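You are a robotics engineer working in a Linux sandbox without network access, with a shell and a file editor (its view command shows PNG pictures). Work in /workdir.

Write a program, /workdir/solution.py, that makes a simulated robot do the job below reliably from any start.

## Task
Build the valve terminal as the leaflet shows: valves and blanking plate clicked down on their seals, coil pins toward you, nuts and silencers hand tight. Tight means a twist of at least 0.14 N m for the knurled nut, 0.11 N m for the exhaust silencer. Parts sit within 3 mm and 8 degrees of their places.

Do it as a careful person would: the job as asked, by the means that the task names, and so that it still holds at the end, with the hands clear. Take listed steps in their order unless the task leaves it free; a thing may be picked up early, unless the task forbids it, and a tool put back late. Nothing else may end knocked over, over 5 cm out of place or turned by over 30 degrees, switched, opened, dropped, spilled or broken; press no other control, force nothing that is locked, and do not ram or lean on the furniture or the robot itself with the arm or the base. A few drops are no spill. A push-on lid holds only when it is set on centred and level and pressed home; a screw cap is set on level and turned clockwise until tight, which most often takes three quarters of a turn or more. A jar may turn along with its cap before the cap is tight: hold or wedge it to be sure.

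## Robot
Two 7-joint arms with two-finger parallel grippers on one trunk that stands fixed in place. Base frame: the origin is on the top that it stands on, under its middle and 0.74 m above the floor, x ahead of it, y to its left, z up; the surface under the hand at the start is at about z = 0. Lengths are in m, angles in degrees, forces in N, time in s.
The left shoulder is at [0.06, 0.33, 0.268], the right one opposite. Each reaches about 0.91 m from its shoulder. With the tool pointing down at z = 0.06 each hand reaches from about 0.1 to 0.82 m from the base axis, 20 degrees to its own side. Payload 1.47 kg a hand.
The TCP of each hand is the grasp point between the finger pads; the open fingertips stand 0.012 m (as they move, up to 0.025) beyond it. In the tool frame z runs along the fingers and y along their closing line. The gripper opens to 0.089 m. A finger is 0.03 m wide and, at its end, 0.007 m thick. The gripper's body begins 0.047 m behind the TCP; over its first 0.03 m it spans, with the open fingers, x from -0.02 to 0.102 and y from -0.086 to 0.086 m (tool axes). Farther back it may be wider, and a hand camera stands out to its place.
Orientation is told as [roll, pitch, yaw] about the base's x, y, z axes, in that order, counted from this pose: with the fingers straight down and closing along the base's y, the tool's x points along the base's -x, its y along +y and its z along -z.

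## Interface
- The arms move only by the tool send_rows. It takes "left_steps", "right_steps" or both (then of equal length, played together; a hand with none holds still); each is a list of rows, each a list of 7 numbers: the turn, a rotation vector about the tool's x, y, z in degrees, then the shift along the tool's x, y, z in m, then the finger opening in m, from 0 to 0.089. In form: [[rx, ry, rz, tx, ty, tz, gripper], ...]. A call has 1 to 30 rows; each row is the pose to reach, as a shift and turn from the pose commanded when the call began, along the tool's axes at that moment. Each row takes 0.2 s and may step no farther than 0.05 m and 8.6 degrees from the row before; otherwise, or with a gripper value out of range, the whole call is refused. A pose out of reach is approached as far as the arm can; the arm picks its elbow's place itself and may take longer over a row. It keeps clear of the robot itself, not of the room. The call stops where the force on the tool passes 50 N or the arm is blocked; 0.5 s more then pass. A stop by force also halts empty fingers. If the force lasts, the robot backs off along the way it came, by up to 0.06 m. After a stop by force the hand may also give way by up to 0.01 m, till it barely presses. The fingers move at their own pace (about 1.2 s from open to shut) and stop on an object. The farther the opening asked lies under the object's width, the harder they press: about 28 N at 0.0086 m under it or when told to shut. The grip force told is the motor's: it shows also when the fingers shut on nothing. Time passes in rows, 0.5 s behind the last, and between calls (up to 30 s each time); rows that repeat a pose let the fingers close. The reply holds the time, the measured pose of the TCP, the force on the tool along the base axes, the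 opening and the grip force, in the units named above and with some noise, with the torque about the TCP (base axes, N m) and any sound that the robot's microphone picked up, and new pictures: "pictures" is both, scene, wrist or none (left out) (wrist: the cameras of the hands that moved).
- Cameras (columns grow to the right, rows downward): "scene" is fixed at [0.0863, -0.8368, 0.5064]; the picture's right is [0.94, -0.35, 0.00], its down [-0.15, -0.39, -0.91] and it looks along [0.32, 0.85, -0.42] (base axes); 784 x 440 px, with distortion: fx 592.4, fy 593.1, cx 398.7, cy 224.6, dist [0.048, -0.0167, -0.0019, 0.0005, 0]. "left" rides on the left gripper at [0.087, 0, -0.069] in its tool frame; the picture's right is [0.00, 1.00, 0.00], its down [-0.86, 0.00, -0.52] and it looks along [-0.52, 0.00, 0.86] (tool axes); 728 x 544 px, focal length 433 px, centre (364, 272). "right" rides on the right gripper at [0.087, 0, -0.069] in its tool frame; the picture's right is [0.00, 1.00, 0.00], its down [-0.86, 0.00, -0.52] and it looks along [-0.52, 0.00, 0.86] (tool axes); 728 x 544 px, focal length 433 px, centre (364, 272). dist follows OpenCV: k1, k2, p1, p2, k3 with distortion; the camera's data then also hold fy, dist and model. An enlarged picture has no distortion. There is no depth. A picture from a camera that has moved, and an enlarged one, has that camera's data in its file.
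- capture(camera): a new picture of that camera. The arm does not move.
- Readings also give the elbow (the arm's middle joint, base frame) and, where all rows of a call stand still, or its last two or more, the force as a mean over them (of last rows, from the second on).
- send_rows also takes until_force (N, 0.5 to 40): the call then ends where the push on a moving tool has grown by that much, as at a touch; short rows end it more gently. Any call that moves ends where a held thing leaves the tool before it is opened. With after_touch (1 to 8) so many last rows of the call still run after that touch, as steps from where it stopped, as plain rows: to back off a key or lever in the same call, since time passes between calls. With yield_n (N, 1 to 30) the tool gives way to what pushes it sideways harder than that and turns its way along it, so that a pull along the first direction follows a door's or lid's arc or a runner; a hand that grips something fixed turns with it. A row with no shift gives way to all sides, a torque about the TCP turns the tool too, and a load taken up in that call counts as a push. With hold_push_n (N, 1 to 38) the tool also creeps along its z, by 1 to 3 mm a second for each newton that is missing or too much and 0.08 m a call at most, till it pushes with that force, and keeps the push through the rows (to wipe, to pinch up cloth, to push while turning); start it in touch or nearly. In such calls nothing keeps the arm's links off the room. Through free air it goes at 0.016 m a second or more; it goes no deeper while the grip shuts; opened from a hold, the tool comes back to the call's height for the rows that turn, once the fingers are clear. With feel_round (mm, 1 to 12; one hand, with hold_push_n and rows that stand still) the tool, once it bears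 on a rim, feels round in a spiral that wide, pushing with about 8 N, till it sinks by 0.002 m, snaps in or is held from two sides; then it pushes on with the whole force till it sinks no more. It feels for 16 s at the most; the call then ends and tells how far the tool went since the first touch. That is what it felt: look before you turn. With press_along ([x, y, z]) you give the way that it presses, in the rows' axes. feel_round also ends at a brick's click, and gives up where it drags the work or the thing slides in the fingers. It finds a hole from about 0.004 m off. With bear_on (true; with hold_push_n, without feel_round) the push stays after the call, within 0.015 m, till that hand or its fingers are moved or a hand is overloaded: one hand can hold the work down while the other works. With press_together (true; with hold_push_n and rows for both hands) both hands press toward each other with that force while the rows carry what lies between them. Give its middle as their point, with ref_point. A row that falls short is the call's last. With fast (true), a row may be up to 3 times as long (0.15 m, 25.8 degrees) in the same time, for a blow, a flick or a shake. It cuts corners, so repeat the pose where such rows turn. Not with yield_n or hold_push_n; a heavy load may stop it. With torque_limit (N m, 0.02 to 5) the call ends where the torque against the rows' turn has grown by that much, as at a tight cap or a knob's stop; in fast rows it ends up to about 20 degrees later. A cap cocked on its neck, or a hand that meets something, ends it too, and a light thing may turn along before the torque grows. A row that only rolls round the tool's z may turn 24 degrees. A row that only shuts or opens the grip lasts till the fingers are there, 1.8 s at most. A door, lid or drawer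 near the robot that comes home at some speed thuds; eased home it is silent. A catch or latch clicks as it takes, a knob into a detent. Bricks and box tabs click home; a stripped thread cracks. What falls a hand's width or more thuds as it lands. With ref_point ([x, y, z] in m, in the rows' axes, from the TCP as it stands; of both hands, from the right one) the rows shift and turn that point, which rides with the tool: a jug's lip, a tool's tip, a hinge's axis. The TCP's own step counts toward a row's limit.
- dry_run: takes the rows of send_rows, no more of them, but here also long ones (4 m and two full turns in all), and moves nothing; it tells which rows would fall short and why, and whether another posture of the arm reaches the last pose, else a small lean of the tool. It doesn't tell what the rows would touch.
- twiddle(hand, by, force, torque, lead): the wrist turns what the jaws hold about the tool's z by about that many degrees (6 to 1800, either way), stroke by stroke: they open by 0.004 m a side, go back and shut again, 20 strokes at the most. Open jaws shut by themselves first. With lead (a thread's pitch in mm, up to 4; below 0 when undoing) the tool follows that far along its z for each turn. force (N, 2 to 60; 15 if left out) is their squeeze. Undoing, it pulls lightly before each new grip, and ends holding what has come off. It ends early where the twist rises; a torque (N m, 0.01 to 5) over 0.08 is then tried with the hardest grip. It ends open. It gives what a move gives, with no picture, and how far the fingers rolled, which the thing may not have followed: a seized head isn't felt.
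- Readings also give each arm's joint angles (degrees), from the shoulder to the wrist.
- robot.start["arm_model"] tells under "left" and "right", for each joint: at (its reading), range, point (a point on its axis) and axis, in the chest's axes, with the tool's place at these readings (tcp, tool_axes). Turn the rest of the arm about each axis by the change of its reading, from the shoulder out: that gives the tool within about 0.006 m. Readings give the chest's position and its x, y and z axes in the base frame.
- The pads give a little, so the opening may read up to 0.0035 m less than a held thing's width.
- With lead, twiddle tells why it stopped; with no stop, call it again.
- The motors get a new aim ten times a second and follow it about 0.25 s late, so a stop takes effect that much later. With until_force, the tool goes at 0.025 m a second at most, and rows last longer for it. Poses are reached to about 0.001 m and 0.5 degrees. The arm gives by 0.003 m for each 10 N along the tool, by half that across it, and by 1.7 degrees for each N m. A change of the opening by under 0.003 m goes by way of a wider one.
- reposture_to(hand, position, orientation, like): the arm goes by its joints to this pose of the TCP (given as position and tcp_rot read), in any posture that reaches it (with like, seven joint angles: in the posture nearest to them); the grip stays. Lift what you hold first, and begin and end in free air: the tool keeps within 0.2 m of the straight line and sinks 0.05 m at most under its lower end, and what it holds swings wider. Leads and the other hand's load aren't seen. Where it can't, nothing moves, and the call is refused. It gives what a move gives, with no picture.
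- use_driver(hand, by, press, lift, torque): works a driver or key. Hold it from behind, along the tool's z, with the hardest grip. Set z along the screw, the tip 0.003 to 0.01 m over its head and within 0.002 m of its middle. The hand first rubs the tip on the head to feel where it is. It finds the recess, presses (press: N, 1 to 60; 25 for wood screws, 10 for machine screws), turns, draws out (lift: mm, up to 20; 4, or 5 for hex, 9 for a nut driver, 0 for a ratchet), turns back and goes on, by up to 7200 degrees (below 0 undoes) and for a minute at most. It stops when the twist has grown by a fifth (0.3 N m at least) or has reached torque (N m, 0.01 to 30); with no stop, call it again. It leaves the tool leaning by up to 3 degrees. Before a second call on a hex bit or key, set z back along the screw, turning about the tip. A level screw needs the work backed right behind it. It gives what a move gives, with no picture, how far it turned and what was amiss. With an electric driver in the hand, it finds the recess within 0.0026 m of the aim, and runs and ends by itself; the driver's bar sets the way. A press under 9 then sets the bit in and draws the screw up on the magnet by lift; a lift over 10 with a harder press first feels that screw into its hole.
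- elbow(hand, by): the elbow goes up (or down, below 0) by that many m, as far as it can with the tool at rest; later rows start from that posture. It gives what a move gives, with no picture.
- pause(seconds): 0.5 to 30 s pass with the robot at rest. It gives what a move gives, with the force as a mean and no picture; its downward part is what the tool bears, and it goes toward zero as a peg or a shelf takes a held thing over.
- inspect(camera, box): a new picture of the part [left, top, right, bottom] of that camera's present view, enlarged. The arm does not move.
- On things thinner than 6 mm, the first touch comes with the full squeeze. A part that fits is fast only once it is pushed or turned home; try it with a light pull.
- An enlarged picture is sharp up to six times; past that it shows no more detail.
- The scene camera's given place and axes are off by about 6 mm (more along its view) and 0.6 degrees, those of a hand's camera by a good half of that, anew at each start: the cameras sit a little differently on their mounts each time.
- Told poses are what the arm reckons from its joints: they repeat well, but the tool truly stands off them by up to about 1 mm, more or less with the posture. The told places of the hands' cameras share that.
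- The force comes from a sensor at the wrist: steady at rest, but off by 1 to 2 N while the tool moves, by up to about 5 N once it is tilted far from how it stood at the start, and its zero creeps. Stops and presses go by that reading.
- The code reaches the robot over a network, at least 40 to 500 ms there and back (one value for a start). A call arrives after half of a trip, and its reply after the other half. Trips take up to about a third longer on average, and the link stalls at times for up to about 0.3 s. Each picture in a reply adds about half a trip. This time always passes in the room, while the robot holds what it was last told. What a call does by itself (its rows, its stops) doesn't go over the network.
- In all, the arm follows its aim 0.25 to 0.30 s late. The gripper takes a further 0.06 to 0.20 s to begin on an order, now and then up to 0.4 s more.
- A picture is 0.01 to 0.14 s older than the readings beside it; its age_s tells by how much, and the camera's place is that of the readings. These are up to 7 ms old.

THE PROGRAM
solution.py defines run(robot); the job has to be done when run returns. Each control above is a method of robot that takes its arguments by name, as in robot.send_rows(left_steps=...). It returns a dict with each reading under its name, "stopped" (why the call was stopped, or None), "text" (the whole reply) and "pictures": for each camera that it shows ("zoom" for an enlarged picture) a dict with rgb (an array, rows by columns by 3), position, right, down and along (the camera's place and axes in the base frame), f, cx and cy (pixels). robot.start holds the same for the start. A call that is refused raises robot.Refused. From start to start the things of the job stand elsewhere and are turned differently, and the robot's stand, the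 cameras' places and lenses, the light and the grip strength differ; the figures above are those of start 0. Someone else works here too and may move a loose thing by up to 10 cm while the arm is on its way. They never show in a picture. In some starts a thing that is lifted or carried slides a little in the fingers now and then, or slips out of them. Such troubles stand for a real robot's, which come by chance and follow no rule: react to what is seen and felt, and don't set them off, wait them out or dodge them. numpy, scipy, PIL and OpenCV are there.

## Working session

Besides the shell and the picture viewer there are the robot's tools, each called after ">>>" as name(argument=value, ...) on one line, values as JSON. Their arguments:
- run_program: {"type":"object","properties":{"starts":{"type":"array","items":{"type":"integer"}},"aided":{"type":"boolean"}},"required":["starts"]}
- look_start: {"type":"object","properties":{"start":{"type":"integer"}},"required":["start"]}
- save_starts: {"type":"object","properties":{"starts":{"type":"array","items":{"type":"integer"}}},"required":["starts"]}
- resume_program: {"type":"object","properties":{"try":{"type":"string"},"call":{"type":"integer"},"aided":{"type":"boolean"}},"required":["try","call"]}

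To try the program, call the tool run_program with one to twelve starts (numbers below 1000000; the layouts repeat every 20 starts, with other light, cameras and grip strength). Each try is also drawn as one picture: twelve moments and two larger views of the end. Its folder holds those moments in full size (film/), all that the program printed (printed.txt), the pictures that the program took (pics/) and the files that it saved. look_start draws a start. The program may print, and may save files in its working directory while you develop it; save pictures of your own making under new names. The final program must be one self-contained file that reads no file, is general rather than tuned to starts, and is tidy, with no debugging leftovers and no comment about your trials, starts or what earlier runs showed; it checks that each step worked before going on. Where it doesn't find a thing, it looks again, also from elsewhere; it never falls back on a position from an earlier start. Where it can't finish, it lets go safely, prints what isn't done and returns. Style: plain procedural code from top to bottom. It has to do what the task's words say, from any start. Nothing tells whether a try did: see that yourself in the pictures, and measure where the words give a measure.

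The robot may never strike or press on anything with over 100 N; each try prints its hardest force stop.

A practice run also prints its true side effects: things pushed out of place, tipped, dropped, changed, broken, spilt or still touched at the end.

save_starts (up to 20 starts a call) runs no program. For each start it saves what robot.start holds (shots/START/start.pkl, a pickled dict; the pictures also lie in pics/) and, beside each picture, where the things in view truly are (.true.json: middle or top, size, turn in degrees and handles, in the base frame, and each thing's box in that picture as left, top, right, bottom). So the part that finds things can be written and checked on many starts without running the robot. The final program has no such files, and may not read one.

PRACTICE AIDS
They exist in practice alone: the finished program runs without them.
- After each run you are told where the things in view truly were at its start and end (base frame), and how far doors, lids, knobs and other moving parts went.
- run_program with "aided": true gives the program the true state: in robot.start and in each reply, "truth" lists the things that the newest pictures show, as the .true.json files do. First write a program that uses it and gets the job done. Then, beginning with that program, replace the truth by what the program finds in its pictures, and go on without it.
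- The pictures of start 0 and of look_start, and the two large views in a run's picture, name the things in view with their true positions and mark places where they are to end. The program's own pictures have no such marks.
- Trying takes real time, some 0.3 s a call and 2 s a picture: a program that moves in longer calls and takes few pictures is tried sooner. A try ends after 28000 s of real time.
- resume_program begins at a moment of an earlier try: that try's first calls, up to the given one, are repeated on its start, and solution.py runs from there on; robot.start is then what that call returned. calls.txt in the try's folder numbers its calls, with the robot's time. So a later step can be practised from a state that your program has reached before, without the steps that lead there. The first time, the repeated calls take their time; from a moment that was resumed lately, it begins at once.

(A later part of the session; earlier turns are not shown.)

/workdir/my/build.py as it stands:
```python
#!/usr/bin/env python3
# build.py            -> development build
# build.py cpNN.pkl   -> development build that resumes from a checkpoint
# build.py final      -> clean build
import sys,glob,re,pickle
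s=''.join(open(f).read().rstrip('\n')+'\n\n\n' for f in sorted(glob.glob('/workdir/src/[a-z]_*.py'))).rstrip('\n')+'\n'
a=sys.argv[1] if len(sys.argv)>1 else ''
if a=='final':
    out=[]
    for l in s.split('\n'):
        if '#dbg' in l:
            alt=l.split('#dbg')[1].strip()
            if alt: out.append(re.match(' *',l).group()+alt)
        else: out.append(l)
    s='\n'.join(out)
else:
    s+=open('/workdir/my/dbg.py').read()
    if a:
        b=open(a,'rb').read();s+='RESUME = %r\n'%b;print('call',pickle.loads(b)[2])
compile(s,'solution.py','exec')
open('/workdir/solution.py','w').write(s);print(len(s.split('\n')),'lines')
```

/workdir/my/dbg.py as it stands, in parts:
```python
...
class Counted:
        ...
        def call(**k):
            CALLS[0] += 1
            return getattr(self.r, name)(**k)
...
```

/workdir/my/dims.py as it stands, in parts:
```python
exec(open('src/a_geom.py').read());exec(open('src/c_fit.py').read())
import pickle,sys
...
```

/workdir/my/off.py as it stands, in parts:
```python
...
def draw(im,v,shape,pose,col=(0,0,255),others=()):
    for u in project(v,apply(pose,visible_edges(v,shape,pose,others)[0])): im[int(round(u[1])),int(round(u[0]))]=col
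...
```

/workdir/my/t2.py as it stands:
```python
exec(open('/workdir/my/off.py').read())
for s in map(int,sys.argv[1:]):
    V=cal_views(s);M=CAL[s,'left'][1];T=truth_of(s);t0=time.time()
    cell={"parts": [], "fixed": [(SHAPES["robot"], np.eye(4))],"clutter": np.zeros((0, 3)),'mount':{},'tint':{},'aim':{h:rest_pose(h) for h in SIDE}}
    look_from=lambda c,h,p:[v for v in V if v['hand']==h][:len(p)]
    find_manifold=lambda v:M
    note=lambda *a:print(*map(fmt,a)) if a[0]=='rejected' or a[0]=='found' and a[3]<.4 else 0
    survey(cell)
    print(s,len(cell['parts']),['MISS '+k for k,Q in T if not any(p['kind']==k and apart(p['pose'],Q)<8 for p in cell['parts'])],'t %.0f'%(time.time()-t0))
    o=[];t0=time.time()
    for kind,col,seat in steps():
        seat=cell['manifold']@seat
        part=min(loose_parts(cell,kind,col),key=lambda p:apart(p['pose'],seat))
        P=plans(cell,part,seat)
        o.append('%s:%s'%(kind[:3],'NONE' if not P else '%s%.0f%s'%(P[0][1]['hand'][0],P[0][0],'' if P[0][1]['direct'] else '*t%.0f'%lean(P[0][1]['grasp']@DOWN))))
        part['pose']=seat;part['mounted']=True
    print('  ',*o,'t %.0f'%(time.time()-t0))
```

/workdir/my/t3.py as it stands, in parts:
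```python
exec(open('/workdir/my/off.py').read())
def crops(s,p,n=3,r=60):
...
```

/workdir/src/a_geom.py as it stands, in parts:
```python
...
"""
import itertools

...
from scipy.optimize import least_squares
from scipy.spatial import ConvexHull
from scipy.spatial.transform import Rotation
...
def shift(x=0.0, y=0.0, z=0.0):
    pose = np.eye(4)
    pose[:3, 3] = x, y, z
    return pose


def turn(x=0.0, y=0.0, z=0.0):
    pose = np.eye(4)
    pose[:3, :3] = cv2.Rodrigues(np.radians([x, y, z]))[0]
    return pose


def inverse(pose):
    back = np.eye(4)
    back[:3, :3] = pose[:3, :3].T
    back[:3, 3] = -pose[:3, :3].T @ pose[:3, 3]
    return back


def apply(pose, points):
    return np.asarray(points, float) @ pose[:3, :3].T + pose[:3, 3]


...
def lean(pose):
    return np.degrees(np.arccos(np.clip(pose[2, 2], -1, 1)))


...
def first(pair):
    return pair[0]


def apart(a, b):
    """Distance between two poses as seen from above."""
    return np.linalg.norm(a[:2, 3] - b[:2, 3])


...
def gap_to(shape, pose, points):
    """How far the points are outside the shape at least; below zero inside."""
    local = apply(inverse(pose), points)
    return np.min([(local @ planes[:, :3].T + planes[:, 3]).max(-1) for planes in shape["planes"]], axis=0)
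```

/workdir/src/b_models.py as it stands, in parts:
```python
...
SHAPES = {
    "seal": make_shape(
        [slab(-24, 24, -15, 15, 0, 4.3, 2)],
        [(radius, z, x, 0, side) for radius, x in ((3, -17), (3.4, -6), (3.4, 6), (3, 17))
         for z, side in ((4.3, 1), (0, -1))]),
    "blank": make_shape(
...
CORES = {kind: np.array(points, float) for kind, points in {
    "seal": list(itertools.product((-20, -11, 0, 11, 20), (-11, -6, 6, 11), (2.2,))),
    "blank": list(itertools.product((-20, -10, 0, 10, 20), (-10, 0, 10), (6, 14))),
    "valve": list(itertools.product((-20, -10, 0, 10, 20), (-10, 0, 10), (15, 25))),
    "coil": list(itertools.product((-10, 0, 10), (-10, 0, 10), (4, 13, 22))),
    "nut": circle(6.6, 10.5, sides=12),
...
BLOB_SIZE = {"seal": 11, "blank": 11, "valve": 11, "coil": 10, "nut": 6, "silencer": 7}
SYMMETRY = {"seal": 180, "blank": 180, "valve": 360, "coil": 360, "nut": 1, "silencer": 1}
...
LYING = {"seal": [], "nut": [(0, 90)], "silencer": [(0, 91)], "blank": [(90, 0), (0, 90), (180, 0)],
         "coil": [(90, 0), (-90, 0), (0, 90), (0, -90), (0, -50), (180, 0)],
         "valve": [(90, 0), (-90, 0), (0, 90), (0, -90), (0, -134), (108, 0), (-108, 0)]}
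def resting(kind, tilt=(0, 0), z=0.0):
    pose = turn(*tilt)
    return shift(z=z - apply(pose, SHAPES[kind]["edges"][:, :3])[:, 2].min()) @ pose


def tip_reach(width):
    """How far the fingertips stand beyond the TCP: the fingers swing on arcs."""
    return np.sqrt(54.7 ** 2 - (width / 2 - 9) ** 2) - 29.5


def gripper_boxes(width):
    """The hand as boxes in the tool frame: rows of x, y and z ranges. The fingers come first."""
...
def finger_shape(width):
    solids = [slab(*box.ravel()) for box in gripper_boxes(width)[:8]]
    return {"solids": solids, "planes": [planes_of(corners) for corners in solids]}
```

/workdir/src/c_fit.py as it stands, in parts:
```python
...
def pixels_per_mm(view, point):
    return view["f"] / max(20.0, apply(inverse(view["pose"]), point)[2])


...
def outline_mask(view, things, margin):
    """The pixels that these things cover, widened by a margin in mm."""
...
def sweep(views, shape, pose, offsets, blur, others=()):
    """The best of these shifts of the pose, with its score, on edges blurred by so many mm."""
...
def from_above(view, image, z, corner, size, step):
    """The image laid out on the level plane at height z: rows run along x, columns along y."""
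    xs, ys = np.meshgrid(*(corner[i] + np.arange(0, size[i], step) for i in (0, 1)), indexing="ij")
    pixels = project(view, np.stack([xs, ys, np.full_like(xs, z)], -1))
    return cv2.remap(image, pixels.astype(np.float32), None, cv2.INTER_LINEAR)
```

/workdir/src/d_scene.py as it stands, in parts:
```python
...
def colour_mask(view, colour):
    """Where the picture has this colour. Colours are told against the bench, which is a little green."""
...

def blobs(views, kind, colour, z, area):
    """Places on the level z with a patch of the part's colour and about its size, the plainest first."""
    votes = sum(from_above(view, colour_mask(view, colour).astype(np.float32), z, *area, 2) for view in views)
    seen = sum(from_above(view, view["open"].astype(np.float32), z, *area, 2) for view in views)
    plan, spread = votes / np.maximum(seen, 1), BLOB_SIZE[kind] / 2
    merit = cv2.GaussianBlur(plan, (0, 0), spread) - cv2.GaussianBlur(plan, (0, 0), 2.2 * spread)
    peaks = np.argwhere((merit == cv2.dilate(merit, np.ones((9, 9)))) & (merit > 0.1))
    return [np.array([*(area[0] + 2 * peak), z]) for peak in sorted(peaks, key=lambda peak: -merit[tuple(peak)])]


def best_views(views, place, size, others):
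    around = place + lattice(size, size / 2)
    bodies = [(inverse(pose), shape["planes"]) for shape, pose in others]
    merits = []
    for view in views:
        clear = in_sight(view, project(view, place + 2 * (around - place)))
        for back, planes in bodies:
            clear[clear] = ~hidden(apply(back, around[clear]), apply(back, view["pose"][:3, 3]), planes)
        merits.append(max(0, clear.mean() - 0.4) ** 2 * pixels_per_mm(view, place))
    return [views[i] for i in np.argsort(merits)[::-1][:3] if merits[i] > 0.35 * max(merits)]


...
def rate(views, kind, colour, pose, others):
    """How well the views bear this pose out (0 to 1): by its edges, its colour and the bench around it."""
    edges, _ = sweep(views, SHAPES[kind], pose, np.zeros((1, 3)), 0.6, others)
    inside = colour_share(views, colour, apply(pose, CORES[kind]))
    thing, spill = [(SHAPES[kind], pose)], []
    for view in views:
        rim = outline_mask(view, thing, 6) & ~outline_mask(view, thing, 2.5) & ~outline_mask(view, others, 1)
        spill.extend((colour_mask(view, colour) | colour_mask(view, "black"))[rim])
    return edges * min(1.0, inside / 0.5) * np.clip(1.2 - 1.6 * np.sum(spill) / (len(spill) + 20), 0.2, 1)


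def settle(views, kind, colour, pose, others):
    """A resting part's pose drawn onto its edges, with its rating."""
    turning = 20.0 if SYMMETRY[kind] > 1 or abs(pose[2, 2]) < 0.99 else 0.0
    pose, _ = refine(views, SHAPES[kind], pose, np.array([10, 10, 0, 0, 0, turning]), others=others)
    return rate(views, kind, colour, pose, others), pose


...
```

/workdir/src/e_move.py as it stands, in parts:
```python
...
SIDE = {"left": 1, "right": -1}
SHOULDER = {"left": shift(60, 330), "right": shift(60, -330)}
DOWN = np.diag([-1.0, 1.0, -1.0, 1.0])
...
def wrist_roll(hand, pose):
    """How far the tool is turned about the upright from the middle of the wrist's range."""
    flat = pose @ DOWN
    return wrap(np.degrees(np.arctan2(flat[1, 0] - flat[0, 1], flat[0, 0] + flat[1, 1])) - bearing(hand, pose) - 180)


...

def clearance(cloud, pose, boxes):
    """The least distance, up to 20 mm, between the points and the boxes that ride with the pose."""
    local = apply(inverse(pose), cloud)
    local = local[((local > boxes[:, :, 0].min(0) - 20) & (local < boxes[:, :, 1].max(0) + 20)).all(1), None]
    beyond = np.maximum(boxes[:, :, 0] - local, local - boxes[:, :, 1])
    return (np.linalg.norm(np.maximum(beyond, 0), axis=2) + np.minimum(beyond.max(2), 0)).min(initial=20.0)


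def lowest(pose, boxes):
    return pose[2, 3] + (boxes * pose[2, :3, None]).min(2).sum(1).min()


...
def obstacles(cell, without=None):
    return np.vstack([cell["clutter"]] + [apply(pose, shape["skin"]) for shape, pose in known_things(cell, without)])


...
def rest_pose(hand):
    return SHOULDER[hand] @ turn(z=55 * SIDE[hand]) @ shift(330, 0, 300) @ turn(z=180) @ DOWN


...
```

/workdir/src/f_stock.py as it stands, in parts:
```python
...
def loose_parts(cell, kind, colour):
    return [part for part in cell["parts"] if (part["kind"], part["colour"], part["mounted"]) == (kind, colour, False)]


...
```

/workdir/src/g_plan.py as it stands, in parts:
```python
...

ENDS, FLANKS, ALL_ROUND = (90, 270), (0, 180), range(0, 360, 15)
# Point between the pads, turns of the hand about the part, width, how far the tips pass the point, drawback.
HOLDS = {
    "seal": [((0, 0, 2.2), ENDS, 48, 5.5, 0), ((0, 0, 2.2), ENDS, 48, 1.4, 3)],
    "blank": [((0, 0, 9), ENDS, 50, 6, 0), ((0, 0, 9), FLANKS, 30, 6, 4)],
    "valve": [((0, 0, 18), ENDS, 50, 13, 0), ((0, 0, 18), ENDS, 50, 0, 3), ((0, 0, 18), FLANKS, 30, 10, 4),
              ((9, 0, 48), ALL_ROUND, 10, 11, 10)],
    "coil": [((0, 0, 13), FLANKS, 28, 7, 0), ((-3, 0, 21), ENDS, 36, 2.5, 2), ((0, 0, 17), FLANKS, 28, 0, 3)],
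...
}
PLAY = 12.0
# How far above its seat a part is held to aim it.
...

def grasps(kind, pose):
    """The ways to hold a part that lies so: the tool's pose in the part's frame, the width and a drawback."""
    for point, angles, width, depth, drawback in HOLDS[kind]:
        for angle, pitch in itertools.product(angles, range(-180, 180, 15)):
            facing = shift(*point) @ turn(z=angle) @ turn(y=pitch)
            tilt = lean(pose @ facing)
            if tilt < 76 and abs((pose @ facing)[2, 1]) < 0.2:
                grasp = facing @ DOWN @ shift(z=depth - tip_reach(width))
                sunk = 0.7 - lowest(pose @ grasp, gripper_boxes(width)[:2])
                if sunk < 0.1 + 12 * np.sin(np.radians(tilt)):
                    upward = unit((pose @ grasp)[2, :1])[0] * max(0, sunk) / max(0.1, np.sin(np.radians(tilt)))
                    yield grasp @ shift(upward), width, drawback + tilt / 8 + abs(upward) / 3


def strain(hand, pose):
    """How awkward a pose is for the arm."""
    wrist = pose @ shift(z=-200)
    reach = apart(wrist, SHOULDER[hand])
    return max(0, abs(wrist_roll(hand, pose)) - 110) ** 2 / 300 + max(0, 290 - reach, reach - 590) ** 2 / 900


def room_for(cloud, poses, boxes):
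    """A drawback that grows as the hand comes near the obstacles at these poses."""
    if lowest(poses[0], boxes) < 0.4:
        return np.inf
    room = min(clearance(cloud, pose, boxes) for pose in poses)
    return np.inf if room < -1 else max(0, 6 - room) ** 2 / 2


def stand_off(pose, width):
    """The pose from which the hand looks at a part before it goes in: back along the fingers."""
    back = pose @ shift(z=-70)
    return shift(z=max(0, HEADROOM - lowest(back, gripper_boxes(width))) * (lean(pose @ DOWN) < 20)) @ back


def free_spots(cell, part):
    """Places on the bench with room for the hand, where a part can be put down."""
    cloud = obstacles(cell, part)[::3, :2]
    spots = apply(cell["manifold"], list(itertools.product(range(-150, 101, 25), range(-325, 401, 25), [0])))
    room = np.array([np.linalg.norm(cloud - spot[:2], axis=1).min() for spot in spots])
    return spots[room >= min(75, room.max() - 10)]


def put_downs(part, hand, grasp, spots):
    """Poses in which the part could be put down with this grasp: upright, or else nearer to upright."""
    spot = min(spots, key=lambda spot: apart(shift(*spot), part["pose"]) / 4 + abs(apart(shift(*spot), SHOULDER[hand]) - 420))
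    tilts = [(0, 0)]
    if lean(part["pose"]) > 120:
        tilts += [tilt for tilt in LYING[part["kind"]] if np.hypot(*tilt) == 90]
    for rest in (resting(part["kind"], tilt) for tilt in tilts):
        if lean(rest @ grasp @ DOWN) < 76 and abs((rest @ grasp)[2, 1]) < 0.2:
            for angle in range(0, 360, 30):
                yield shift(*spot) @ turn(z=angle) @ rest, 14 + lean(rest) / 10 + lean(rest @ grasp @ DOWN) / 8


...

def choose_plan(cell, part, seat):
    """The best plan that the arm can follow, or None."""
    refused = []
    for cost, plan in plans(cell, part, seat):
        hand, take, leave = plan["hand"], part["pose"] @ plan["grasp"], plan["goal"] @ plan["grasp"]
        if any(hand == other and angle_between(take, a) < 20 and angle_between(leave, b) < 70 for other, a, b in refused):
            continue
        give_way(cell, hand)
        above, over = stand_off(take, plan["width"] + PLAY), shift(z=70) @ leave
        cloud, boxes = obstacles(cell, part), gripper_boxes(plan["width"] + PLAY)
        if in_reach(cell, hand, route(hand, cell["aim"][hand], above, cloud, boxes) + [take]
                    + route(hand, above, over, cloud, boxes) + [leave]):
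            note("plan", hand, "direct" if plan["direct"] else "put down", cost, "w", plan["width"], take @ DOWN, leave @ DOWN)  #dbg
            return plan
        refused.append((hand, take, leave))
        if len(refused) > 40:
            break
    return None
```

View /workdir/my/t.png

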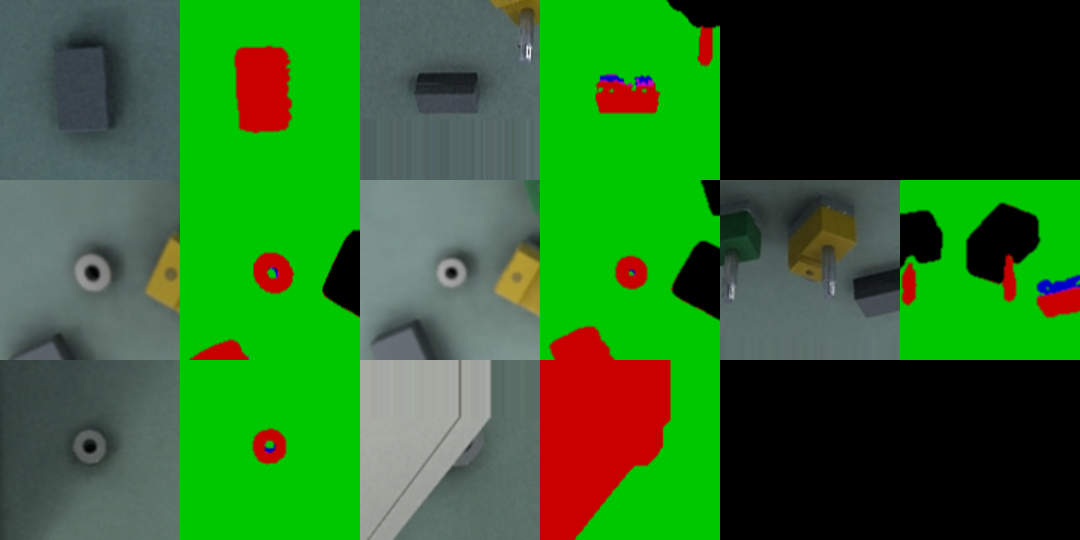

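```bash
cd /workdir && python3 - <<'EOF'
s=open('src/d_scene.py').read()
s=s.replace('''    votes = sum(from_above(view, colour_mask(view, colour).astype(np.float32), z, *area, 2) for view in views)
    seen = sum(from_above(view, view["open"].astype(np.float32), z, *area, 2) for view in views)
    plan, spread = votes / np.maximum(seen, 1), BLOB_SIZE[kind] / 2
''','''    votes = seen = 0
    for view in views:
        unknown = (view["open"] & ~outline_mask(view, others, 0)).astype(np.float32)
        votes = votes + from_above(view, colour_mask(view, colour) * unknown, z, *area, 2)
        seen = seen + from_above(view, unknown, z, *area, 2)
    plan, spread = votes / np.maximum(seen, 1), BLOB_SIZE[kind] / 2
''').replace("def blobs(views, kind, colour, z, area):","def blobs(views, kind, colour, z, area, others):").replace("blobs(views, kind, colour, z, area)\n","blobs(views, kind, colour, z, area, others)\n")
s=s.replace('''        merits.append(max(0, clear.mean() - 0.4) ** 2 * pixels_per_mm(view, place))''','''        offset = view["pose"][:3, 3] - place
        merits.append(max(0, clear.mean() - 0.4) ** 2 * offset[2] / (offset @ offset))''').replace("merits[i] > 0.35 * max(merits)","merits[i] > 0.45 * max(merits)")
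s=s.replace('''    edges, _ = sweep(views, SHAPES[kind], pose, np.zeros((1, 3)), 0.6, others)
''','''    if any(gap_to(shape, at, apply(pose, CORES[kind])).min() < -2 for shape, at in others):
        return 0.0
    edges, _ = sweep(views, SHAPES[kind], pose, np.zeros((1, 3)), 0.6, others)
''')
s=s.replace("return rate(views, kind, colour, pose, others), pose","return rate(views[:2], kind, colour, pose, others), pose")
open('src/d_scene.py','w').write(s)
s=open('src/b_models.py').read()
s=s.replace("(-10, 0, 10), (6, 14))","(-10, 0, 10), (12, 17))")
open('src/b_models.py','w').write(s)
s=open('src/g_plan.py').read()
s=s.replace('''((0, 0, 2.2), ENDS, 48, 1.4, 3)],''','''((0, 0, 2.2), ENDS, 48, 1.4, 3), ((0, 0, 2.2), FLANKS, 30, 1.2, 6)],''')
a=s.index('def grasps(');b=s.index('def strain(')
s=s[:a]+'''def grasps(kind, pose):
    """The ways to hold a part that lies so: the tool's pose in the part's frame, the width and a drawback."""
    for point, angles, width, depth, drawback in HOLDS[kind]:
        for angle, pitch, aside in itertools.product(angles, range(-180, 180, 15), (0, -9, 9)):
            facing = shift(*point) @ turn(z=angle) @ turn(y=pitch)
            tilt = lean(pose @ facing)
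            if tilt < 76 and abs((pose @ facing)[2, 1]) < 0.35:
                grasp = facing @ DOWN @ shift(aside, 0, depth - tip_reach(width))
                sunk = max(0, 0.7 - lowest(pose @ grasp, gripper_boxes(width)[:2]))
                if sunk < 0.1 + 5 * np.sin(np.radians(tilt)):
                    yield inverse(pose) @ shift(z=sunk) @ pose @ grasp, width, drawback + tilt / 8 + abs(aside) / 3 + sunk


'''+s[b:]
s=s.replace("ALL_ROUND = (90, 270), (0, 180), range(0, 360, 15)","ALL_ROUND = (90, 270), (0, 180), range(0, 360, 20)").replace("PLAY = 12.0","PLAY = 10.0")
a=s.index('def room_for(');b=s.index('def stand_off(')
s=s[:a]+'''def room_for(cloud, poses, width, opened):
    """A drawback that grows as the opened hand comes near the obstacles at these poses."""
    boxes = gripper_boxes(opened)
    cloud = cloud[cloud[:, 2] > lowest(poses[0], gripper_boxes(width)) - 0.5]
    room = np.inf if lowest(poses[0], boxes[2:]) > 2 else -np.inf
    for pose in poses:
        if room > -1:
            room = min(room, clearance(cloud, pose, boxes))
    return max(0, 5 - room) ** 2 if room > -1 else np.inf


'''+s[b:]
a=s.index('def put_downs(');b=s.index('def choose_plan(')
s=s[:a]+'''def put_downs(part, hand, grasp, spot):
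    """Poses in which the part could be put down with this grasp: upright, or else nearer to upright."""
    tilts = [(0, 0)]
    if lean(part["pose"]) > 120:
        tilts += [tilt for tilt in LYING[part["kind"]] if np.hypot(*tilt) == 90]
    for rest in (spot @ resting(part["kind"], tilt) for tilt in tilts):
        tilt = lean(rest @ grasp @ DOWN)
        if tilt < 76 and abs((rest @ grasp)[2, 1]) < 0.2:
            for roll in (0,) if tilt < 20 else range(-120, 121, 60):
                angle = roll - wrist_roll(hand, rest @ grasp)
                yield spot @ turn(z=angle) @ inverse(spot) @ rest, 14 + lean(rest) / 10 + tilt / 8


def seat_for(hand, kind, seat, grasp):
    """The poses in which the part could be mounted with this grasp."""
    if lean(grasp @ DOWN) > 1 or (kind == "valve" and grasp[2, 3] > 50):
        return []
    if SYMMETRY[kind] > 1:
        return [(seat @ turn(z=angle), 0) for angle in range(0, 360, SYMMETRY[kind])]
    return [(seat @ turn(z=105 - wrist_roll(hand, seat @ grasp)), 0)]


def plans(cell, part, seat):
    """The ways to take the part to its seat, or to a free spot for a better grasp, the best first."""
    kind, drafts = part["kind"], []
    cloud, spots = obstacles(cell, part), free_spots(cell, part)
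    holds = list(grasps(kind, part["pose"]))
    for hand in SIDE:
        idle = apart(cell["aim"][hand], rest_pose(hand)) < 20
        spot = min(spots, key=lambda spot: apart(spot, part["pose"]) / 4 + abs(apart(spot, SHOULDER[hand]) - 420))
        for grasp, width, drawback in holds:
            take = part["pose"] @ grasp
            drawback += strain(hand, take) + idle
            goals = seat_for(hand, kind, seat, grasp) + list(put_downs(part, hand, grasp, spot)) if drawback < 90 else []
            for goal, detour in goals:
                cost = drawback + detour + strain(hand, goal @ grasp)
                cost += abs(wrist_roll(hand, take) - wrist_roll(hand, goal @ grasp)) / 300
                drafts.append((cost, len(drafts), False,
                               {"hand": hand, "grasp": grasp, "width": width, "goal": goal, "direct": not detour}))
    heapq.heapify(drafts)
    while drafts and drafts[0][0] < 90:
        cost, number, checked, plan = heapq.heappop(drafts)
        if checked:
            yield cost, plan
            continue
        width, take = plan["width"], part["pose"] @ plan["grasp"]
        leave = shift(z=4.5 * (kind == "seal")) @ plan["goal"] @ plan["grasp"]
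        cost += room_for(cloud, [take, take @ shift(z=-30), stand_off(take, width + PLAY)], width, width + PLAY)
        if cost < np.inf:
            cost += room_for(cloud, [leave], width, width + 7) / 20
        heapq.heappush(drafts, (cost, number, True, plan))


'''+s[b:]
s=s.replace("    return spots[room >= min(75, room.max() - 10)]","    return [shift(*spot) for spot in spots[room >= min(75, room.max() - 10)]]")
s=s.replace('''    room = np.array([np.linalg.norm(cloud - spot[:2], axis=1).min() for spot in spots])
''','''    room, _ = cKDTree(obstacles(cell, part)[:, :2]).query(spots[:, :2])
''').replace('''    cloud = obstacles(cell, part)[::3, :2]
''','')
open('src/g_plan.py','w').write(s)
s=open('src/a_geom.py').read()
s=s.replace("import itertools","import heapq\nimport itertools").replace("import ConvexHull","import ConvexHull, cKDTree")
open('src/a_geom.py','w').write(s)
s=open('src/e_move.py').read()
a=s.index('def clearance(');b=s.index('def lowest(')
s=s[:a]+'''def clearance(cloud, pose, boxes):
    """The least distance, up to 15 mm, between the points and the boxes that ride with the pose."""
    local = pose[:3, :3].T @ (cloud - pose[:3, 3]).T
    for axis in range(3):
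        local = local[:, (local[axis] > boxes[:, axis].min() - 15) & (local[axis] < boxes[:, axis].max() + 15)]
    beyond = np.maximum(boxes[:, :, :1] - local, local - boxes[:, :, 1:])
    return (np.linalg.norm(np.maximum(beyond, 0), axis=1) + np.minimum(beyond.max(1), 0)).min(initial=15.0)


'''+s[b:]
open('src/e_move.py','w').write(s)
s=open('my/t2.py').read()
s=s.replace("        part=min(","        if not loose_parts(cell,kind,col): continue\n        part=min(").replace("P=plans(cell,part,seat)","P=list(itertools.islice(plans(cell,part,seat),1))")
open('my/t2.py','w').write(s)
EOF
export OMP_NUM_THREADS=1; python3 my/t2.py 1 2 3 5 6 9 > /tmp/a.txt & python3 my/t2.py 10 12 13 15 17 19 > /tmp/b.txt; wait; cat /tmp/a.txt /tmp/b.txt
```

```text
1 20 [] t 10
   sea:r1 sea:r1 sea:r4 sea:r1 sea:r1 bla:l1 val:r1 val:r1 val:l1 val:l26 coi:l2 coi:l3 coi:r2 coi:l8 nut:l1 nut:r23*t15 nut:r1 nut:r2 sil:l1 sil:r1 t 5
2 20 [] t 11
   sea:l1 sea:l1 sea:r1 sea:r2 sea:r1 bla:l1 val:r1 val:l12 val:l2 val:l1 coi:r2 coi:r21*t15 coi:l2 coi:r3 nut:l1 nut:l1 nut:l4 nut:r14 sil:l1 sil:l1 t 5
found valve blue 0.36 <181.1 225.1 0.0 y-9>
3 20 [] t 11
   sea:r1 sea:r4 sea:r6 sea:r1 sea:l1 bla:l1 val:l2 val:l2 val:l4 val:r1 coi:l2 coi:l3 coi:r6 coi:r3 nut:l1 nut:l1 nut:l1 nut:l1 sil:r1 sil:r1 t 4
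found blank grey 0.37 <558.0 331.8 0.0 y31>
5 20 [] t 9
   sea:r7 sea:r1 sea:r1 sea:r1 sea:r7 bla:l1 val:l1 val:r6 val:r9 val:r5 coi:l7 coi:r3 coi:r3 coi:l8 nut:l1 nut:l1 nut:l1 nut:l1 sil:l26*t30 sil:r1 t 5
found blank grey 0.39 <562.0 196.4 0.0 y64>
6 20 [] t 8
   sea:r1 sea:r1 sea:r1 sea:l1 sea:l1 bla:l1 val:l1 val:r2 val:l2 val:l1 coi:l4 coi:r33 coi:l3 coi:r3 nut:l1 nut:l1 nut:r1 nut:l1 sil:l1 sil:r1 t 7
9 20 [] t 12
   sea:r2 sea:r1 sea:r1 sea:r1 sea:r1 bla:l1 val:l1 val:r26 val:l2 val:l3 coi:l2 coi:r3 coi:r4 coi:r5 nut:l1 nut:r2 nut:r1 nut:l1 sil:l1 sil:r23*t15 t 5
found blank grey 0.38 <326.4 419.6 0.0 y97>
10 20 [] t 9
   sea:r1 sea:l1 sea:r1 sea:r1 sea:r1 bla:l1 val:l2 val:l1 val:r5 val:r1 coi:l2 coi:l3 coi:r3 coi:r3 nut:r1 nut:r2 nut:r1 nut:r2 sil:l1 sil:r1 t 5
found blank grey 0.40 <300.1 566.3 0.0 y84>
12 20 [] t 11
   sea:l9 sea:l6 sea:l2 sea:l1 sea:l10 bla:l1 val:l4 val:l1 val:r27 val:l2 coi:l9 coi:l3 coi:l2 coi:r21*t15 nut:l1 nut:l1 nut:r2 nut:l1 sil:l1 sil:l1 t 5
found valve yellow 0.31 <149.5 -83.3 0.0 y87>
13 20 ['MISS valve'] t 11
   sea:r1 sea:r1 sea:l7 sea:l1 sea:l1 bla:r1 val:l1 val:r12 val:r2 val:r1 coi:r2 coi:r3 coi:l2 coi:r11 nut:l3 nut:l1 nut:l1 nut:l1 sil:r1 sil:r1 t 4
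found blank grey 0.37 <455.8 265.4 0.0 y0>
15 20 [] t 8
   sea:l2 sea:l1 sea:l1 sea:l1 sea:l1 bla:l1 val:l2 val:r4 val:l19*t15 val:r22*t0 coi:r2 coi:l20*t15 coi:l17 coi:r4 nut:l7 nut:r2 nut:r1 nut:l27*t30 sil:l1 sil:l4 t 6
found blank grey 0.40 <459.6 540.5 0.0 y34>
17 20 [] t 7
   sea:l7 sea:l3 sea:l1 sea:l8 sea:l4 bla:l1 val:l1 val:l1 val:l21 val:l2 coi:l3 coi:l3 coi:l2 coi:l6 nut:l1 nut:l1 nut:l1 nut:l3 sil:l1 sil:l1 t 4
19 20 [] t 14
   sea:l1 sea:l1 sea:l1 sea:l1 sea:l1 bla:r1 val:r1 val:r1 val:l2 val:l1 coi:r2 coi:r4 coi:l3 coi:r14 nut:l1 nut:l1 nut:r5 nut:l14 sil:l1 sil:r1 t 5
```

```bash
cd /workdir && my/build.py
```

```text
1355 lines
```

>>> run_program(starts=[1,3,10], aided=true)

```text
start 1: the program ran to its end; ended at 292 s after 160 calls; force stops 0; side effects: none; picture: runs/008_start1/film.png
truly, at the start (base frame, m): seal plate middle [0.2, 0.204, 0.012], turned -88.0 degrees; solenoid coil middle [0.237, -0.178, 0.014], turned -34.0 degrees; seal plate middle [0.202, 0.142, 0.012], turned -88.0 degrees; solenoid coil middle [0.23, -0.304, 0.014], turned 168.0 degrees; seal plate middle [0.204, 0.08, 0.012], turned -88.0 degrees; seal plate middle [0.206, 0.018, 0.012], turned -88.0 degrees; solenoid coil middle [0.575, -0.2, 0.014], turned -71.0 degrees; seal plate middle [0.207, -0.044, 0.012], turned -88.0 degrees; solenoid coil middle [0.276, -0.111, 0.014], turned 138.0 degrees; switching valve middle [0.265, 0.053, 0.033], turned -9.0 degrees; knurled nut middle [0.411, -0.081, 0.006], turned -63.0 degrees; switching valve middle [0.423, 0.152, 0.033], turned -163.0 degrees; knurled nut middle [0.145, -0.008, 0.006], turned 1.0 degrees; blanking plate middle [0.452, 0.373, 0.009], turned -58.0 degrees; switching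 valve middle [0.415, 0.3, 0.033], turned -117.0 degrees; knurled nut middle [0.52, -0.213, 0.006], turned 56.0 degrees
truly, at the end (base frame, m): seal plate middle [0.34, -0.002, 0.032], turned -90.0 degrees; solenoid coil middle [0.237, -0.178, 0.014], turned -34.0 degrees; seal plate middle [0.34, 0.142, 0.032], turned -90.0 degrees; solenoid coil middle [0.23, -0.304, 0.014], turned 168.0 degrees; seal plate middle [0.339, 0.106, 0.032], turned -90.0 degrees; seal plate middle [0.34, 0.071, 0.032], turned -90.0 degrees; solenoid coil middle [0.575, -0.2, 0.014], turned -71.0 degrees; seal plate middle [0.34, 0.034, 0.032], turned -90.0 degrees; solenoid coil middle [0.276, -0.111, 0.014], turned 138.0 degrees; switching valve middle [0.34, 0.142, 0.072], turned -90.0 degrees; knurled nut middle [0.411, -0.081, 0.006], turned -63.0 degrees; switching valve middle [0.423, 0.152, 0.033], turned -163.0 degrees; knurled nut middle [0.145, -0.008, 0.006], turned 1.0 degrees; blanking plate middle [0.34, 0.07, 0.044], turned -90.0 degrees; switching valve middle [0.415, 0.3, 0.033], turned -117.0 degrees; switching valve middle [0.179, 0.406, 0.033], turned 99.0 degrees
 -0.10 -0.17] [0.68]
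#118 held 0.97 change [0.03 0.18 -0.05] [0.01 -0.13 -0.20] [0.62 0.56 0.49 0.45 0.44 0.37]
#118 marks 1.0 [-0.15 -0.39 0.02] off [0.67 -0.11 38.4] 0.34 truth[0.42 -0.24 -0.40]
#120    > stopped in row 18 (left hand): the force on the tool changed by as much as was asked; the commanded pose now lies on the row's line, as far along as the tool got
#120 lowered [0.30 -0.11 3.3] [-0.10 0.10 0.60]
#124 sits 1.00 [0.42 -0.15 0.12] [-0.46 -0.01 0.10] truth[0.09 -0.35 -0.02]
#124 ===== 5 blank grey t 229.2 real 233
#125 park left [37.2 -73.5 -48.8 127.0 -49.8 109.3 52.8]
#126 repost left [-66.6 -29.6 9.2 132.3 4.7 77.2 -4.8]
#127 plan left direct 1.1 w 50 <452.1 376.0 25.8 y123> <340.1 70.7 60.2 y90>
#129 close look True [0.20 -1.7 0.00] 0.19 truth[-0.31 -1.4 0.00]
#132 held 0.97 change [0.46 -0.90 0.15] [0.00 -0.10 0.60] [0.49]
#135 held 0.94 change [-0.34 0.60 0.16] [-0.01 0.19 -0.17] [0.51 0.45 0.39 0.33 0.36 0.32]
#135 marks 0.90 [-0.09 0.35 0.23] off [2.7 0.19 29.4] 0.14 truth[-0.64 -1.3 0.02]
#137 held 0.95 change [-0.04 0.41 0.02] [-0.01 0.12 0.02] [0.50 0.45 0.39 0.33 0.31 0.31]
#137 marks 0.90 [-0.06 0.04 0.28] off [0.07 0.44 21.7] 0.29 truth[-0.08 -1.2 0.64]
#139    > heard: snap | stopped in row 17 (left hand): the force on the tool changed by as much as was asked; the commanded pose now lies on the row's line, as far along as the tool got
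#139 lowered [0.21 0.44 -0.22] [1.4 -1.8 -3.6]
#143 sits 0.95 [0.28 0.12 -0.30] [-0.14 0.27 0.57] truth[-0.01 -0.79 0.32]
#143 ===== 6 valve yellow t 262.9 real 265
#144 plan left direct 0.33 w 50 <265.0 53.2 27.8 y171> <340.1 142.7 62.2 y90>
#146 close look True [-0.22 0.10 0.00] 0.18 truth[0.22 -0.31 0.00]
#149 held 0.82 change [0.76 -0.75 -0.02] [0.02 -0.40 -0.13] [0.57]
#152 held 0.87 change [-0.42 0.57 0.18] [0.00 0.46 0.36] [0.64 0.55 0.43 0.49 0.34 0.39]
#152 marks 0.96 [-0.03 0.41 -0.00] off [0.14 -1.0 30.3] 0.47 truth[-0.18 -0.11 0.26]
#154    > stopped in row 14 (left hand): the force on the tool changed by as much as was asked; the commanded pose now lies on the row's line, as far along as the tool got
#154 lowered [0.23 -0.04 4.6] [0.60 -1.3 -2.4]
#158 park left [-52.6 -29.8 -2.2 132.6 -1.1 76.9 1.1]
#159 repost left [-66.4 -29.8 9.0 132.4 4.6 76.9 -4.3]
#160 repost right [-67.3 -29.7 9.7 132.3 4.9 77.2 -5.0]
Not done: yellow valve, green valve, red valve, blue valve, black coil, black coil, black coil, black coil, grey nut, grey nut, grey nut, grey nut, brown silencer, brown silencer

start 3: the program ran to its end; ended at 228 s after 126 calls; force stops 0; side effects: none; picture: runs/008_start3/film.png
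truly, at the start (base frame, m): seal plate middle [0.293, 0.12, 0.012], turned -85.0 degrees; solenoid coil middle [0.439, -0.119, 0.014], turned -21.0 degrees; seal plate middle [0.298, 0.058, 0.012], turned -85.0 degrees; solenoid coil middle [0.586, -0.293, 0.014], turned 155.0 degrees; seal plate middle [0.304, -0.004, 0.012], turned -85.0 degrees; seal plate middle [0.309, -0.066, 0.012], turned -85.0 degrees; solenoid coil middle [0.299, -0.284, 0.014], turned 104.0 degrees; seal plate middle [0.314, -0.128, 0.012], turned -85.0 degrees; solenoid coil middle [0.485, -0.058, 0.014], turned -175.0 degrees; switching valve middle [0.394, 0.256, 0.033], turned 155.0 degrees; knurled nut middle [0.394, 0.314, 0.006], turned -39.0 degrees; switching valve middle [0.467, 0.26, 0.033], turned 112.0 degrees; knurled nut middle [0.495, 0.084, 0.006], turned 88.0 degrees; blanking plate middle [0.331, 0.336, 0.009], turned -63.0 degrees; switching valve middle [0.528, 0.328, 0.033], turned -169.0 degrees; knurled nut middle [0.238, 0.084, 0.006], turned 166.0 degrees
truly, at the end (base frame, m): seal plate middle [0.39, -0.052, 0.032], turned -90.0 degrees; solenoid coil middle [0.439, -0.119, 0.014], turned -21.0 degrees; seal plate middle [0.39, 0.092, 0.032], turned -90.0 degrees; solenoid coil middle [0.586, -0.293, 0.014], turned 155.0 degrees; seal plate middle [0.39, 0.056, 0.032], turned -90.0 degrees; seal plate middle [0.39, 0.02, 0.032], turned -90.0 degrees; solenoid coil middle [0.299, -0.284, 0.014], turned 104.0 degrees; seal plate middle [0.39, -0.016, 0.032], turned -90.0 degrees; solenoid coil middle [0.485, -0.058, 0.014], turned -175.0 degrees; switching valve middle [0.394, 0.256, 0.033], turned 155.0 degrees; knurled nut middle [0.394, 0.314,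 0.006], turned -39.0 degrees; switching valve middle [0.467, 0.26, 0.033], turned 112.0 degrees; knurled nut middle [0.495, 0.084, 0.006], turned 88.0 degrees; blanking plate middle [0.39, 0.02, 0.045], turned -90.0 degrees; switching valve middle [0.528, 0.328, 0.033], turned -169.0 degrees; knurled nut middle [0.238, 0.084, 0.006], turned 166.0 degrees
eal 150
#78 plan right direct 0.03 w 48 <313.7 -128.1 30.1 y-85> <390.3 -17.3 49.8 y-90>
#80 close look True [-0.06 -0.13 0.00] 0.20 truth[0.36 0.25 -0.30]
#83 held 0.98 change [0.60 -0.14 0.08] [0.02 0.20 -0.37] [0.64]
#86 held 0.93 change [-0.27 0.34 -0.01] [0.01 0.09 -0.15] [0.60 0.54 0.49 0.44 0.43 0.31]
#86 marks 1.00 [-0.10 0.85 -0.01] off [0.67 -0.79 33.7] 0.58 truth[0.13 1.2 0.27]
#88    > stopped in row 18 (right hand): the force on the tool changed by as much as was asked; the commanded pose now lies on the row's line, as far along as the tool got
#88 lowered [-0.13 -0.09 3.4] [0.00 0.00 0.40]
#92 sits 0.99 [-0.27 -0.24 -0.03] [0.71 0.14 0.24] truth[-0.20 0.42 0.01]
#92 ===== 4 seal orange t 165.2 real 175
#93 park right [-79.1 -31.3 19.0 132.2 9.8 77.9 -9.8]
#94 repost right [-66.8 -29.7 9.5 132.4 4.6 77.0 -4.7]
#95 plan left direct 1.0 w 48 <293.0 118.7 30.1 y95> <390.3 -53.3 49.8 y90>
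#97 close look True [1.5 -0.64 0.00] 0.03 truth[-1.4 1.9 -0.30]
#100 held 0.97 change [0.28 -0.26 0.08] [0.01 0.04 -0.05] [0.67]
#103 held 0.91 change [-0.74 0.17 0.18] [0.01 0.29 0.38] [0.51 0.46 0.46 0.42 0.43 0.32]
#103 marks 0.96 [0.09 -0.65 0.01] off [-0.16 1.3 33.0] 0.46 truth[-0.23 1.6 -0.04]
#105    > stopped in row 18 (left hand): the force on the tool changed by as much as was asked; the commanded pose now lies on the row's line, as far along as the tool got
#105 lowered [0.04 0.14 4.4] [-0.30 0.10 0.90]
#109 sits 0.96 [0.16 0.41 -0.37] [0.45 0.31 0.50] truth[-0.39 1.9 -0.01]
#109 ===== 5 blank grey t 197.2 real 204
#110 plan left direct 0.41 w 50 <332.2 334.9 25.8 y117> <390.3 18.7 60.2 y90>
#112 close look True [0.52 1.1 0.00] 0.30 truth[-1.7 0.03 0.00]
#115 held 0.94 change [-0.91 1.1 0.19] [0.01 0.09 -0.35] [0.45]
#118 held 0.81 change [-0.06 -0.14 0.16] [-0.01 0.28 0.34] [0.38 0.37 0.31 0.33 0.32 0.28]
#118 marks 0.97 [0.58 -0.49 -0.14] off [-1.8 1.3 29.8] 0.48 truth[0.91 1.4 0.94]
#120    > stopped in row 14 (left hand): the force on the tool changed by as much as was asked; the commanded pose now lies on the row's line, as far along as the tool got
#120 lowered [-0.34 -0.28 5.1] [-1.8 -0.30 0.30]
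#124 park left [-76.3 -30.8 16.5 132.6 8.8 77.1 -8.9]
#125 repost left [-66.6 -29.8 9.1 132.4 4.8 76.9 -4.8]
#126 repost right [-66.9 -29.8 9.5 132.4 4.6 77.0 -4.7]
Not done: grey blank, yellow valve, green valve, red valve, blue valve, black coil, black coil, black coil, black coil, grey nut, grey nut, grey nut, grey nut, brown silencer, brown silencer

start 10: the program ran to its end; ended at 275 s after 146 calls; force stops 0; side effects: none; picture: runs/008_start10/film.png
truly, at the start (base frame, m): seal plate middle [0.251, 0.172, 0.012], turned -92.0 degrees; solenoid coil middle [0.32, -0.126, 0.014], turned -159.0 degrees; seal plate middle [0.248, 0.11, 0.012], turned -92.0 degrees; solenoid coil middle [0.404, -0.278, 0.014], turned 122.0 degrees; seal plate middle [0.246, 0.048, 0.012], turned -92.0 degrees; seal plate middle [0.243, -0.014, 0.012], turned -92.0 degrees; solenoid coil middle [0.248, -0.192, 0.014], turned -75.0 degrees; seal plate middle [0.241, -0.076, 0.012], turned -92.0 degrees; solenoid coil middle [0.536, -0.298, 0.014], turned 98.0 degrees; switching valve middle [0.502, 0.394, 0.033], turned 116.0 degrees; knurled nut middle [0.359, -0.199, 0.006], turned -123.0 degrees; switching valve middle [0.425, 0.385, 0.033], turned -109.0 degrees; knurled nut middle [0.154, 0.201, 0.006], turned 109.0 degrees; blanking plate middle [0.326, 0.418, 0.009], turned -173.0 degrees; switching valve middle [0.271, 0.281, 0.033], turned 9.0 degrees; knurled nut middle [0.307, 0.222, 0.006], turned -114.0 degrees
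truly, at the end (base frame, m): seal plate middle [0.39, 0.143, 0.032], turned -90.0 degrees; solenoid coil middle [0.32, -0.126, 0.014], turned -159.0 degrees; seal plate middle [0.39, 0.106, 0.032], turned -90.0 degrees; solenoid coil middle [0.404, -0.278, 0.014], turned 122.0 degrees; seal plate middle [0.39, 0.07, 0.032], turned -90.0 degrees; seal plate middle [0.39, 0.034, 0.032], turned -90.0 degrees; solenoid coil middle [0.248, -0.192, 0.014], turned -75.0 degrees; seal plate middle [0.39, -0.002, 0.032], turned -90.0 degrees; solenoid coil middle [0.536, -0.298, 0.014], turned 98.0 degrees; switching valve middle [0.392, 0.109, 0.056], turned -93.0 degrees; knurled nut middle [0.359, -0.199, 0.006], turned -123.0 degrees; switching valve middle [0.425, 0.385, 0.033], turned -109.0 degrees; knurled nut middle [0.154, 0.201, 0.006], turned 109.0 degrees; blanking plate middle [0.39, 0.07, 0.044], turned 90.0 degrees; switching valve middle [0.271, 0.281, 0.033], turned 9.0 degrees; knurled nut middle [0.307, 0.222, 0.006], turned -114.0 degrees
1.0 w 48 <240.6 -75.0 30.1 y-92> <390.2 -0.8 49.8 y-90>
#100 close look True [0.11 -0.14 0.00] 0.24 truth[0.30 -0.90 -0.30]
#103 held 0.94 change [0.37 0.52 0.03] [-0.02 0.13 0.53] [0.65]
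#106 held 0.97 change [-0.31 -0.23 0.08] [-0.02 0.17 -0.19] [0.58 0.52 0.47 0.44 0.45 0.32]
#106 marks 1.00 [0.07 -0.65 -0.15] off [-0.55 0.16 33.5] 0.56 truth[0.31 -0.69 -0.40]
#108    > stopped in row 18 (right hand): the force on the tool changed by as much as was asked; the commanded pose now lies on the row's line, as far along as the tool got
#108 lowered [0.05 0.46 3.4] [-0.40 -0.20 0.50]
#112 sits 0.99 [-0.28 0.38 -0.06] [0.92 -0.07 -0.13] truth[-0.23 -0.53 0.15]
#112 ===== 5 blank grey t 211.2 real 213
#113 park right [-79.3 -30.5 19.1 131.8 10.0 77.8 -10.0]
#114 repost right [-67.7 -30.0 10.1 132.6 5.1 76.9 -5.3]
#115 plan left direct 1.3 w 50 <323.5 421.5 25.8 y-174> <390.2 71.2 60.2 y90>
#117 close look True [1.6 -2.6 0.00] 1.1 truth[0.87 -0.92 0.00]
#120 held 0.83 change [-0.11 -0.59 0.16] [-0.00 0.16 0.03] [0.35]
#123 held 0.84 change [-0.72 -0.05 0.14] [-0.01 0.18 0.29] [0.36 0.33 0.30 0.26 0.28 0.27]
#123 marks 0.99 [-0.18 0.03 -0.10] off [0.37 0.72 30.2] 0.42 truth[-0.35 -1.9 0.51]
#125    > heard: snap | stopped in row 17 (left hand): the force on the tool changed by as much as was asked; the commanded pose now lies on the row's line, as far along as the tool got
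#125 lowered [0.96 0.63 -0.01] [1.2 -1.2 -3.2]
#129 sits 0.84 [-0.02 0.63 -0.27] [-0.23 -0.48 0.21] truth[0.03 -1.2 0.70]
#129 ===== 6 valve yellow t 242.6 real 243
#130 plan left direct 0.55 w 50 <502.3 395.0 27.8 y-66> <390.1 143.2 62.2 y90>
#132 close look True [-0.61 -0.05 0.00] 3.1 truth[0.34 -0.94 -0.00]
#135 held 0.93 change [-1.2 0.33 0.19] [0.02 -0.21 -0.01] [0.60]
#138 held 0.90 change [-1.5 -0.46 0.19] [0.02 0.34 0.44] [0.63 0.54 0.46 0.50 0.40 0.42]
#138 marks 0.94 [-0.16 0.10 0.04] off [-0.78 1.8 30.5] 0.85 truth[-0.20 -2.1 0.09]
#140    > stopped in row 12 (left hand): the force on the tool changed by as much as was asked; the commanded pose now lies on the row's line, as far along as the tool got
#140 lowered [0.51 0.27 8.2] [0.10 -0.40 -1.2]
#144 park left [-63.7 -29.5 6.9 132.4 3.5 76.9 -3.2]
#145 repost left [-65.4 -29.6 8.3 132.4 4.2 77.0 -4.0]
#146 repost right [-67.7 -30.0 10.1 132.6 5.1 76.9 -5.3]
Not done: yellow valve, green valve, red valve, blue valve, black coil, black coil, black coil, black coil, grey nut, grey nut, grey nut, grey nut, brown silencer, brown silencer
```

```bash
cd /workdir && tail -9 runs/008_start10/trace.txt | cut -c1-200; ls runs/008_start10/pics | tail -4; ls runs/008_start10/film; cat > my/show.py <<'EOF'
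#!/usr/bin/env python3
# show.py run_dir call [call...]  -> my/t.png with overlays
exec(open('/workdir/my/off.py').read())
def load(d,n):
    v=pickle.load(open(f'{d}/v{n:03d}.pkl','rb'))
    f=glob.glob(f'{d}/pics/*{n:03d}_{v["hand"]}.png')
    v['rgb']=cv2.imread(sorted(f,key=len)[0])[:,:,::-1].copy() if f else cv2.imdecode(v['png'],1)
    v['open']=np.ones(v['rgb'].shape[:2],bool);v['fingers']=finger_shape(v['width']),v['tool'];v['open']=~outline_mask(v,[v['fingers']],3)
    c=v['cell'];c['fixed']=[(SHAPES[k],p) for k,p in c['fixed']];c['clutter']=c['clutter'].astype(float)
    return v
if __name__=='__main__':
    ims=[];d=None;plainly=False
    for a in sys.argv[1:]:
        if a=='p': plainly=True;continue
        if not a.isdigit(): d=a if '/' in a else 'runs/'+a;continue
        v=load(d,int(a));im=(255*(v['rgb'][:,:,::-1]/255)**.75).astype(np.uint8).copy()
        for p in [] if plainly else v['cell']['parts']:
            draw(im,v,SHAPES[p['kind']],p['pose'],(0,255,0) if p['mounted'] else (0,0,255))
        cv2.putText(im,d[5:]+' '+a,(4,16),0,.55,(0,255,255));ims.append(im)
    cols=min(len(ims),3 if len(ims)!=4 else 2);ims+=[ims[0]*0]*(-len(ims)%cols)
    im=np.vstack([np.hstack(ims[i:i+cols]) for i in range(0,len(ims),cols)])
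    cv2.imwrite('/workdir/my/t.png',cv2.resize(im,None,fx=.7,fy=.7,interpolation=cv2.INTER_AREA) if cols==3 else im)
EOF
chmod +x my/show.py; my/show.py 008_start10 132 135 138
```

```text
134 253.5 left <501.9 396.0 27.1 y-63> [0.68 -0.52 0.28] w 50.2 22.8 F [0.30 0.00 0.00] J [-38, 19, 28, 133, -18, 31, 121] {} []
136 255.8 left <502.6 394.0 102.0 y-66> [0.33 -0.99 0.99] w 50.2 23.2 F [0.20 -0.40 -0.90] J [-41, 8, 33, 131, -6, 42, 110] {} []
137 260.6 left <389.0 142.4 92.4 y90> [-1.1 -0.78 0.19] w 50.2 22.8 F [0.10 -0.10 -1.1] J [-14, -5, 44, 146, 6, 38, -65] {'fast': True} []
139 262.0 left <390.6 140.6 85.1 y90> [-0.33 -0.81 1.4] w 50.2 23.8 F [0.20 -0.40 -0.90] J [-15, -3, 45, 146, 4, 36, -63] {} []
140 265.0 left <390.3 140.9 70.1 y90> [-0.63 -0.51 12.5] w 50.2 23.0 F [0.10 -0.40 -1.2] J [-15, 0, 45, 147, 0, 33, -61] {'until_force': 4} ["stopped in row 12 (left hand): the force on the tool chang
141 266.3 left <391.2 140.9 69.8 y90> [0.90 0.00 -0.30] w 56.6 0.0 F [0.20 -0.50 -0.30] J [-15, 0, 45, 147, 0, 33, -60] {} []
142 267.6 left <390.7 140.2 89.7 y90> [0.43 -0.70 -0.40] w 56.6 0.0 F [0.00 -0.30 -0.10] J [-14, -4, 44, 146, 5, 37, -64] {} []
143 268.8 left <390.3 141.0 134.6 y90> [0.11 0.10 -0.50] w 56.6 0.0 F [0.20 -0.40 -0.80] J [-12, -12, 42, 143, 11, 46, -69] {} []
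144 273.4 left <248.9 600.3 299.6 y-125> [-0.38 -0.02 -0.40] w 56.6 0.2 F [0.30 -0.60 -0.50] J [-64, -30, 7, 132, 4, 77, -3] {'fast': True} []
164_left.json
164_left.png
167_left.json
167_left.png
00_0s.png
01_15s.png
02_36s.png
03_48s.png
04_81s.png
05_99s.png
06_122s.png
07_148s.png
08_176s.png
09_195s.png
10_233s.png
11_275s.pngTraceback (most recent call last):
  File "/workdir/my/show.py", line 16, in <module>
    v=load(d,int(a));im=(255*(v['rgb'][:,:,::-1]/255)**.75).astype(np.uint8).copy()
  File "/workdir/my/show.py", line 7, in load
    v['rgb']=cv2.imread(sorted(f,key=len)[0])[:,:,::-1].copy() if f else cv2.imdecode(v['png'],1)
                                                                                      ~^^^^^^^
KeyError: 'png'
```

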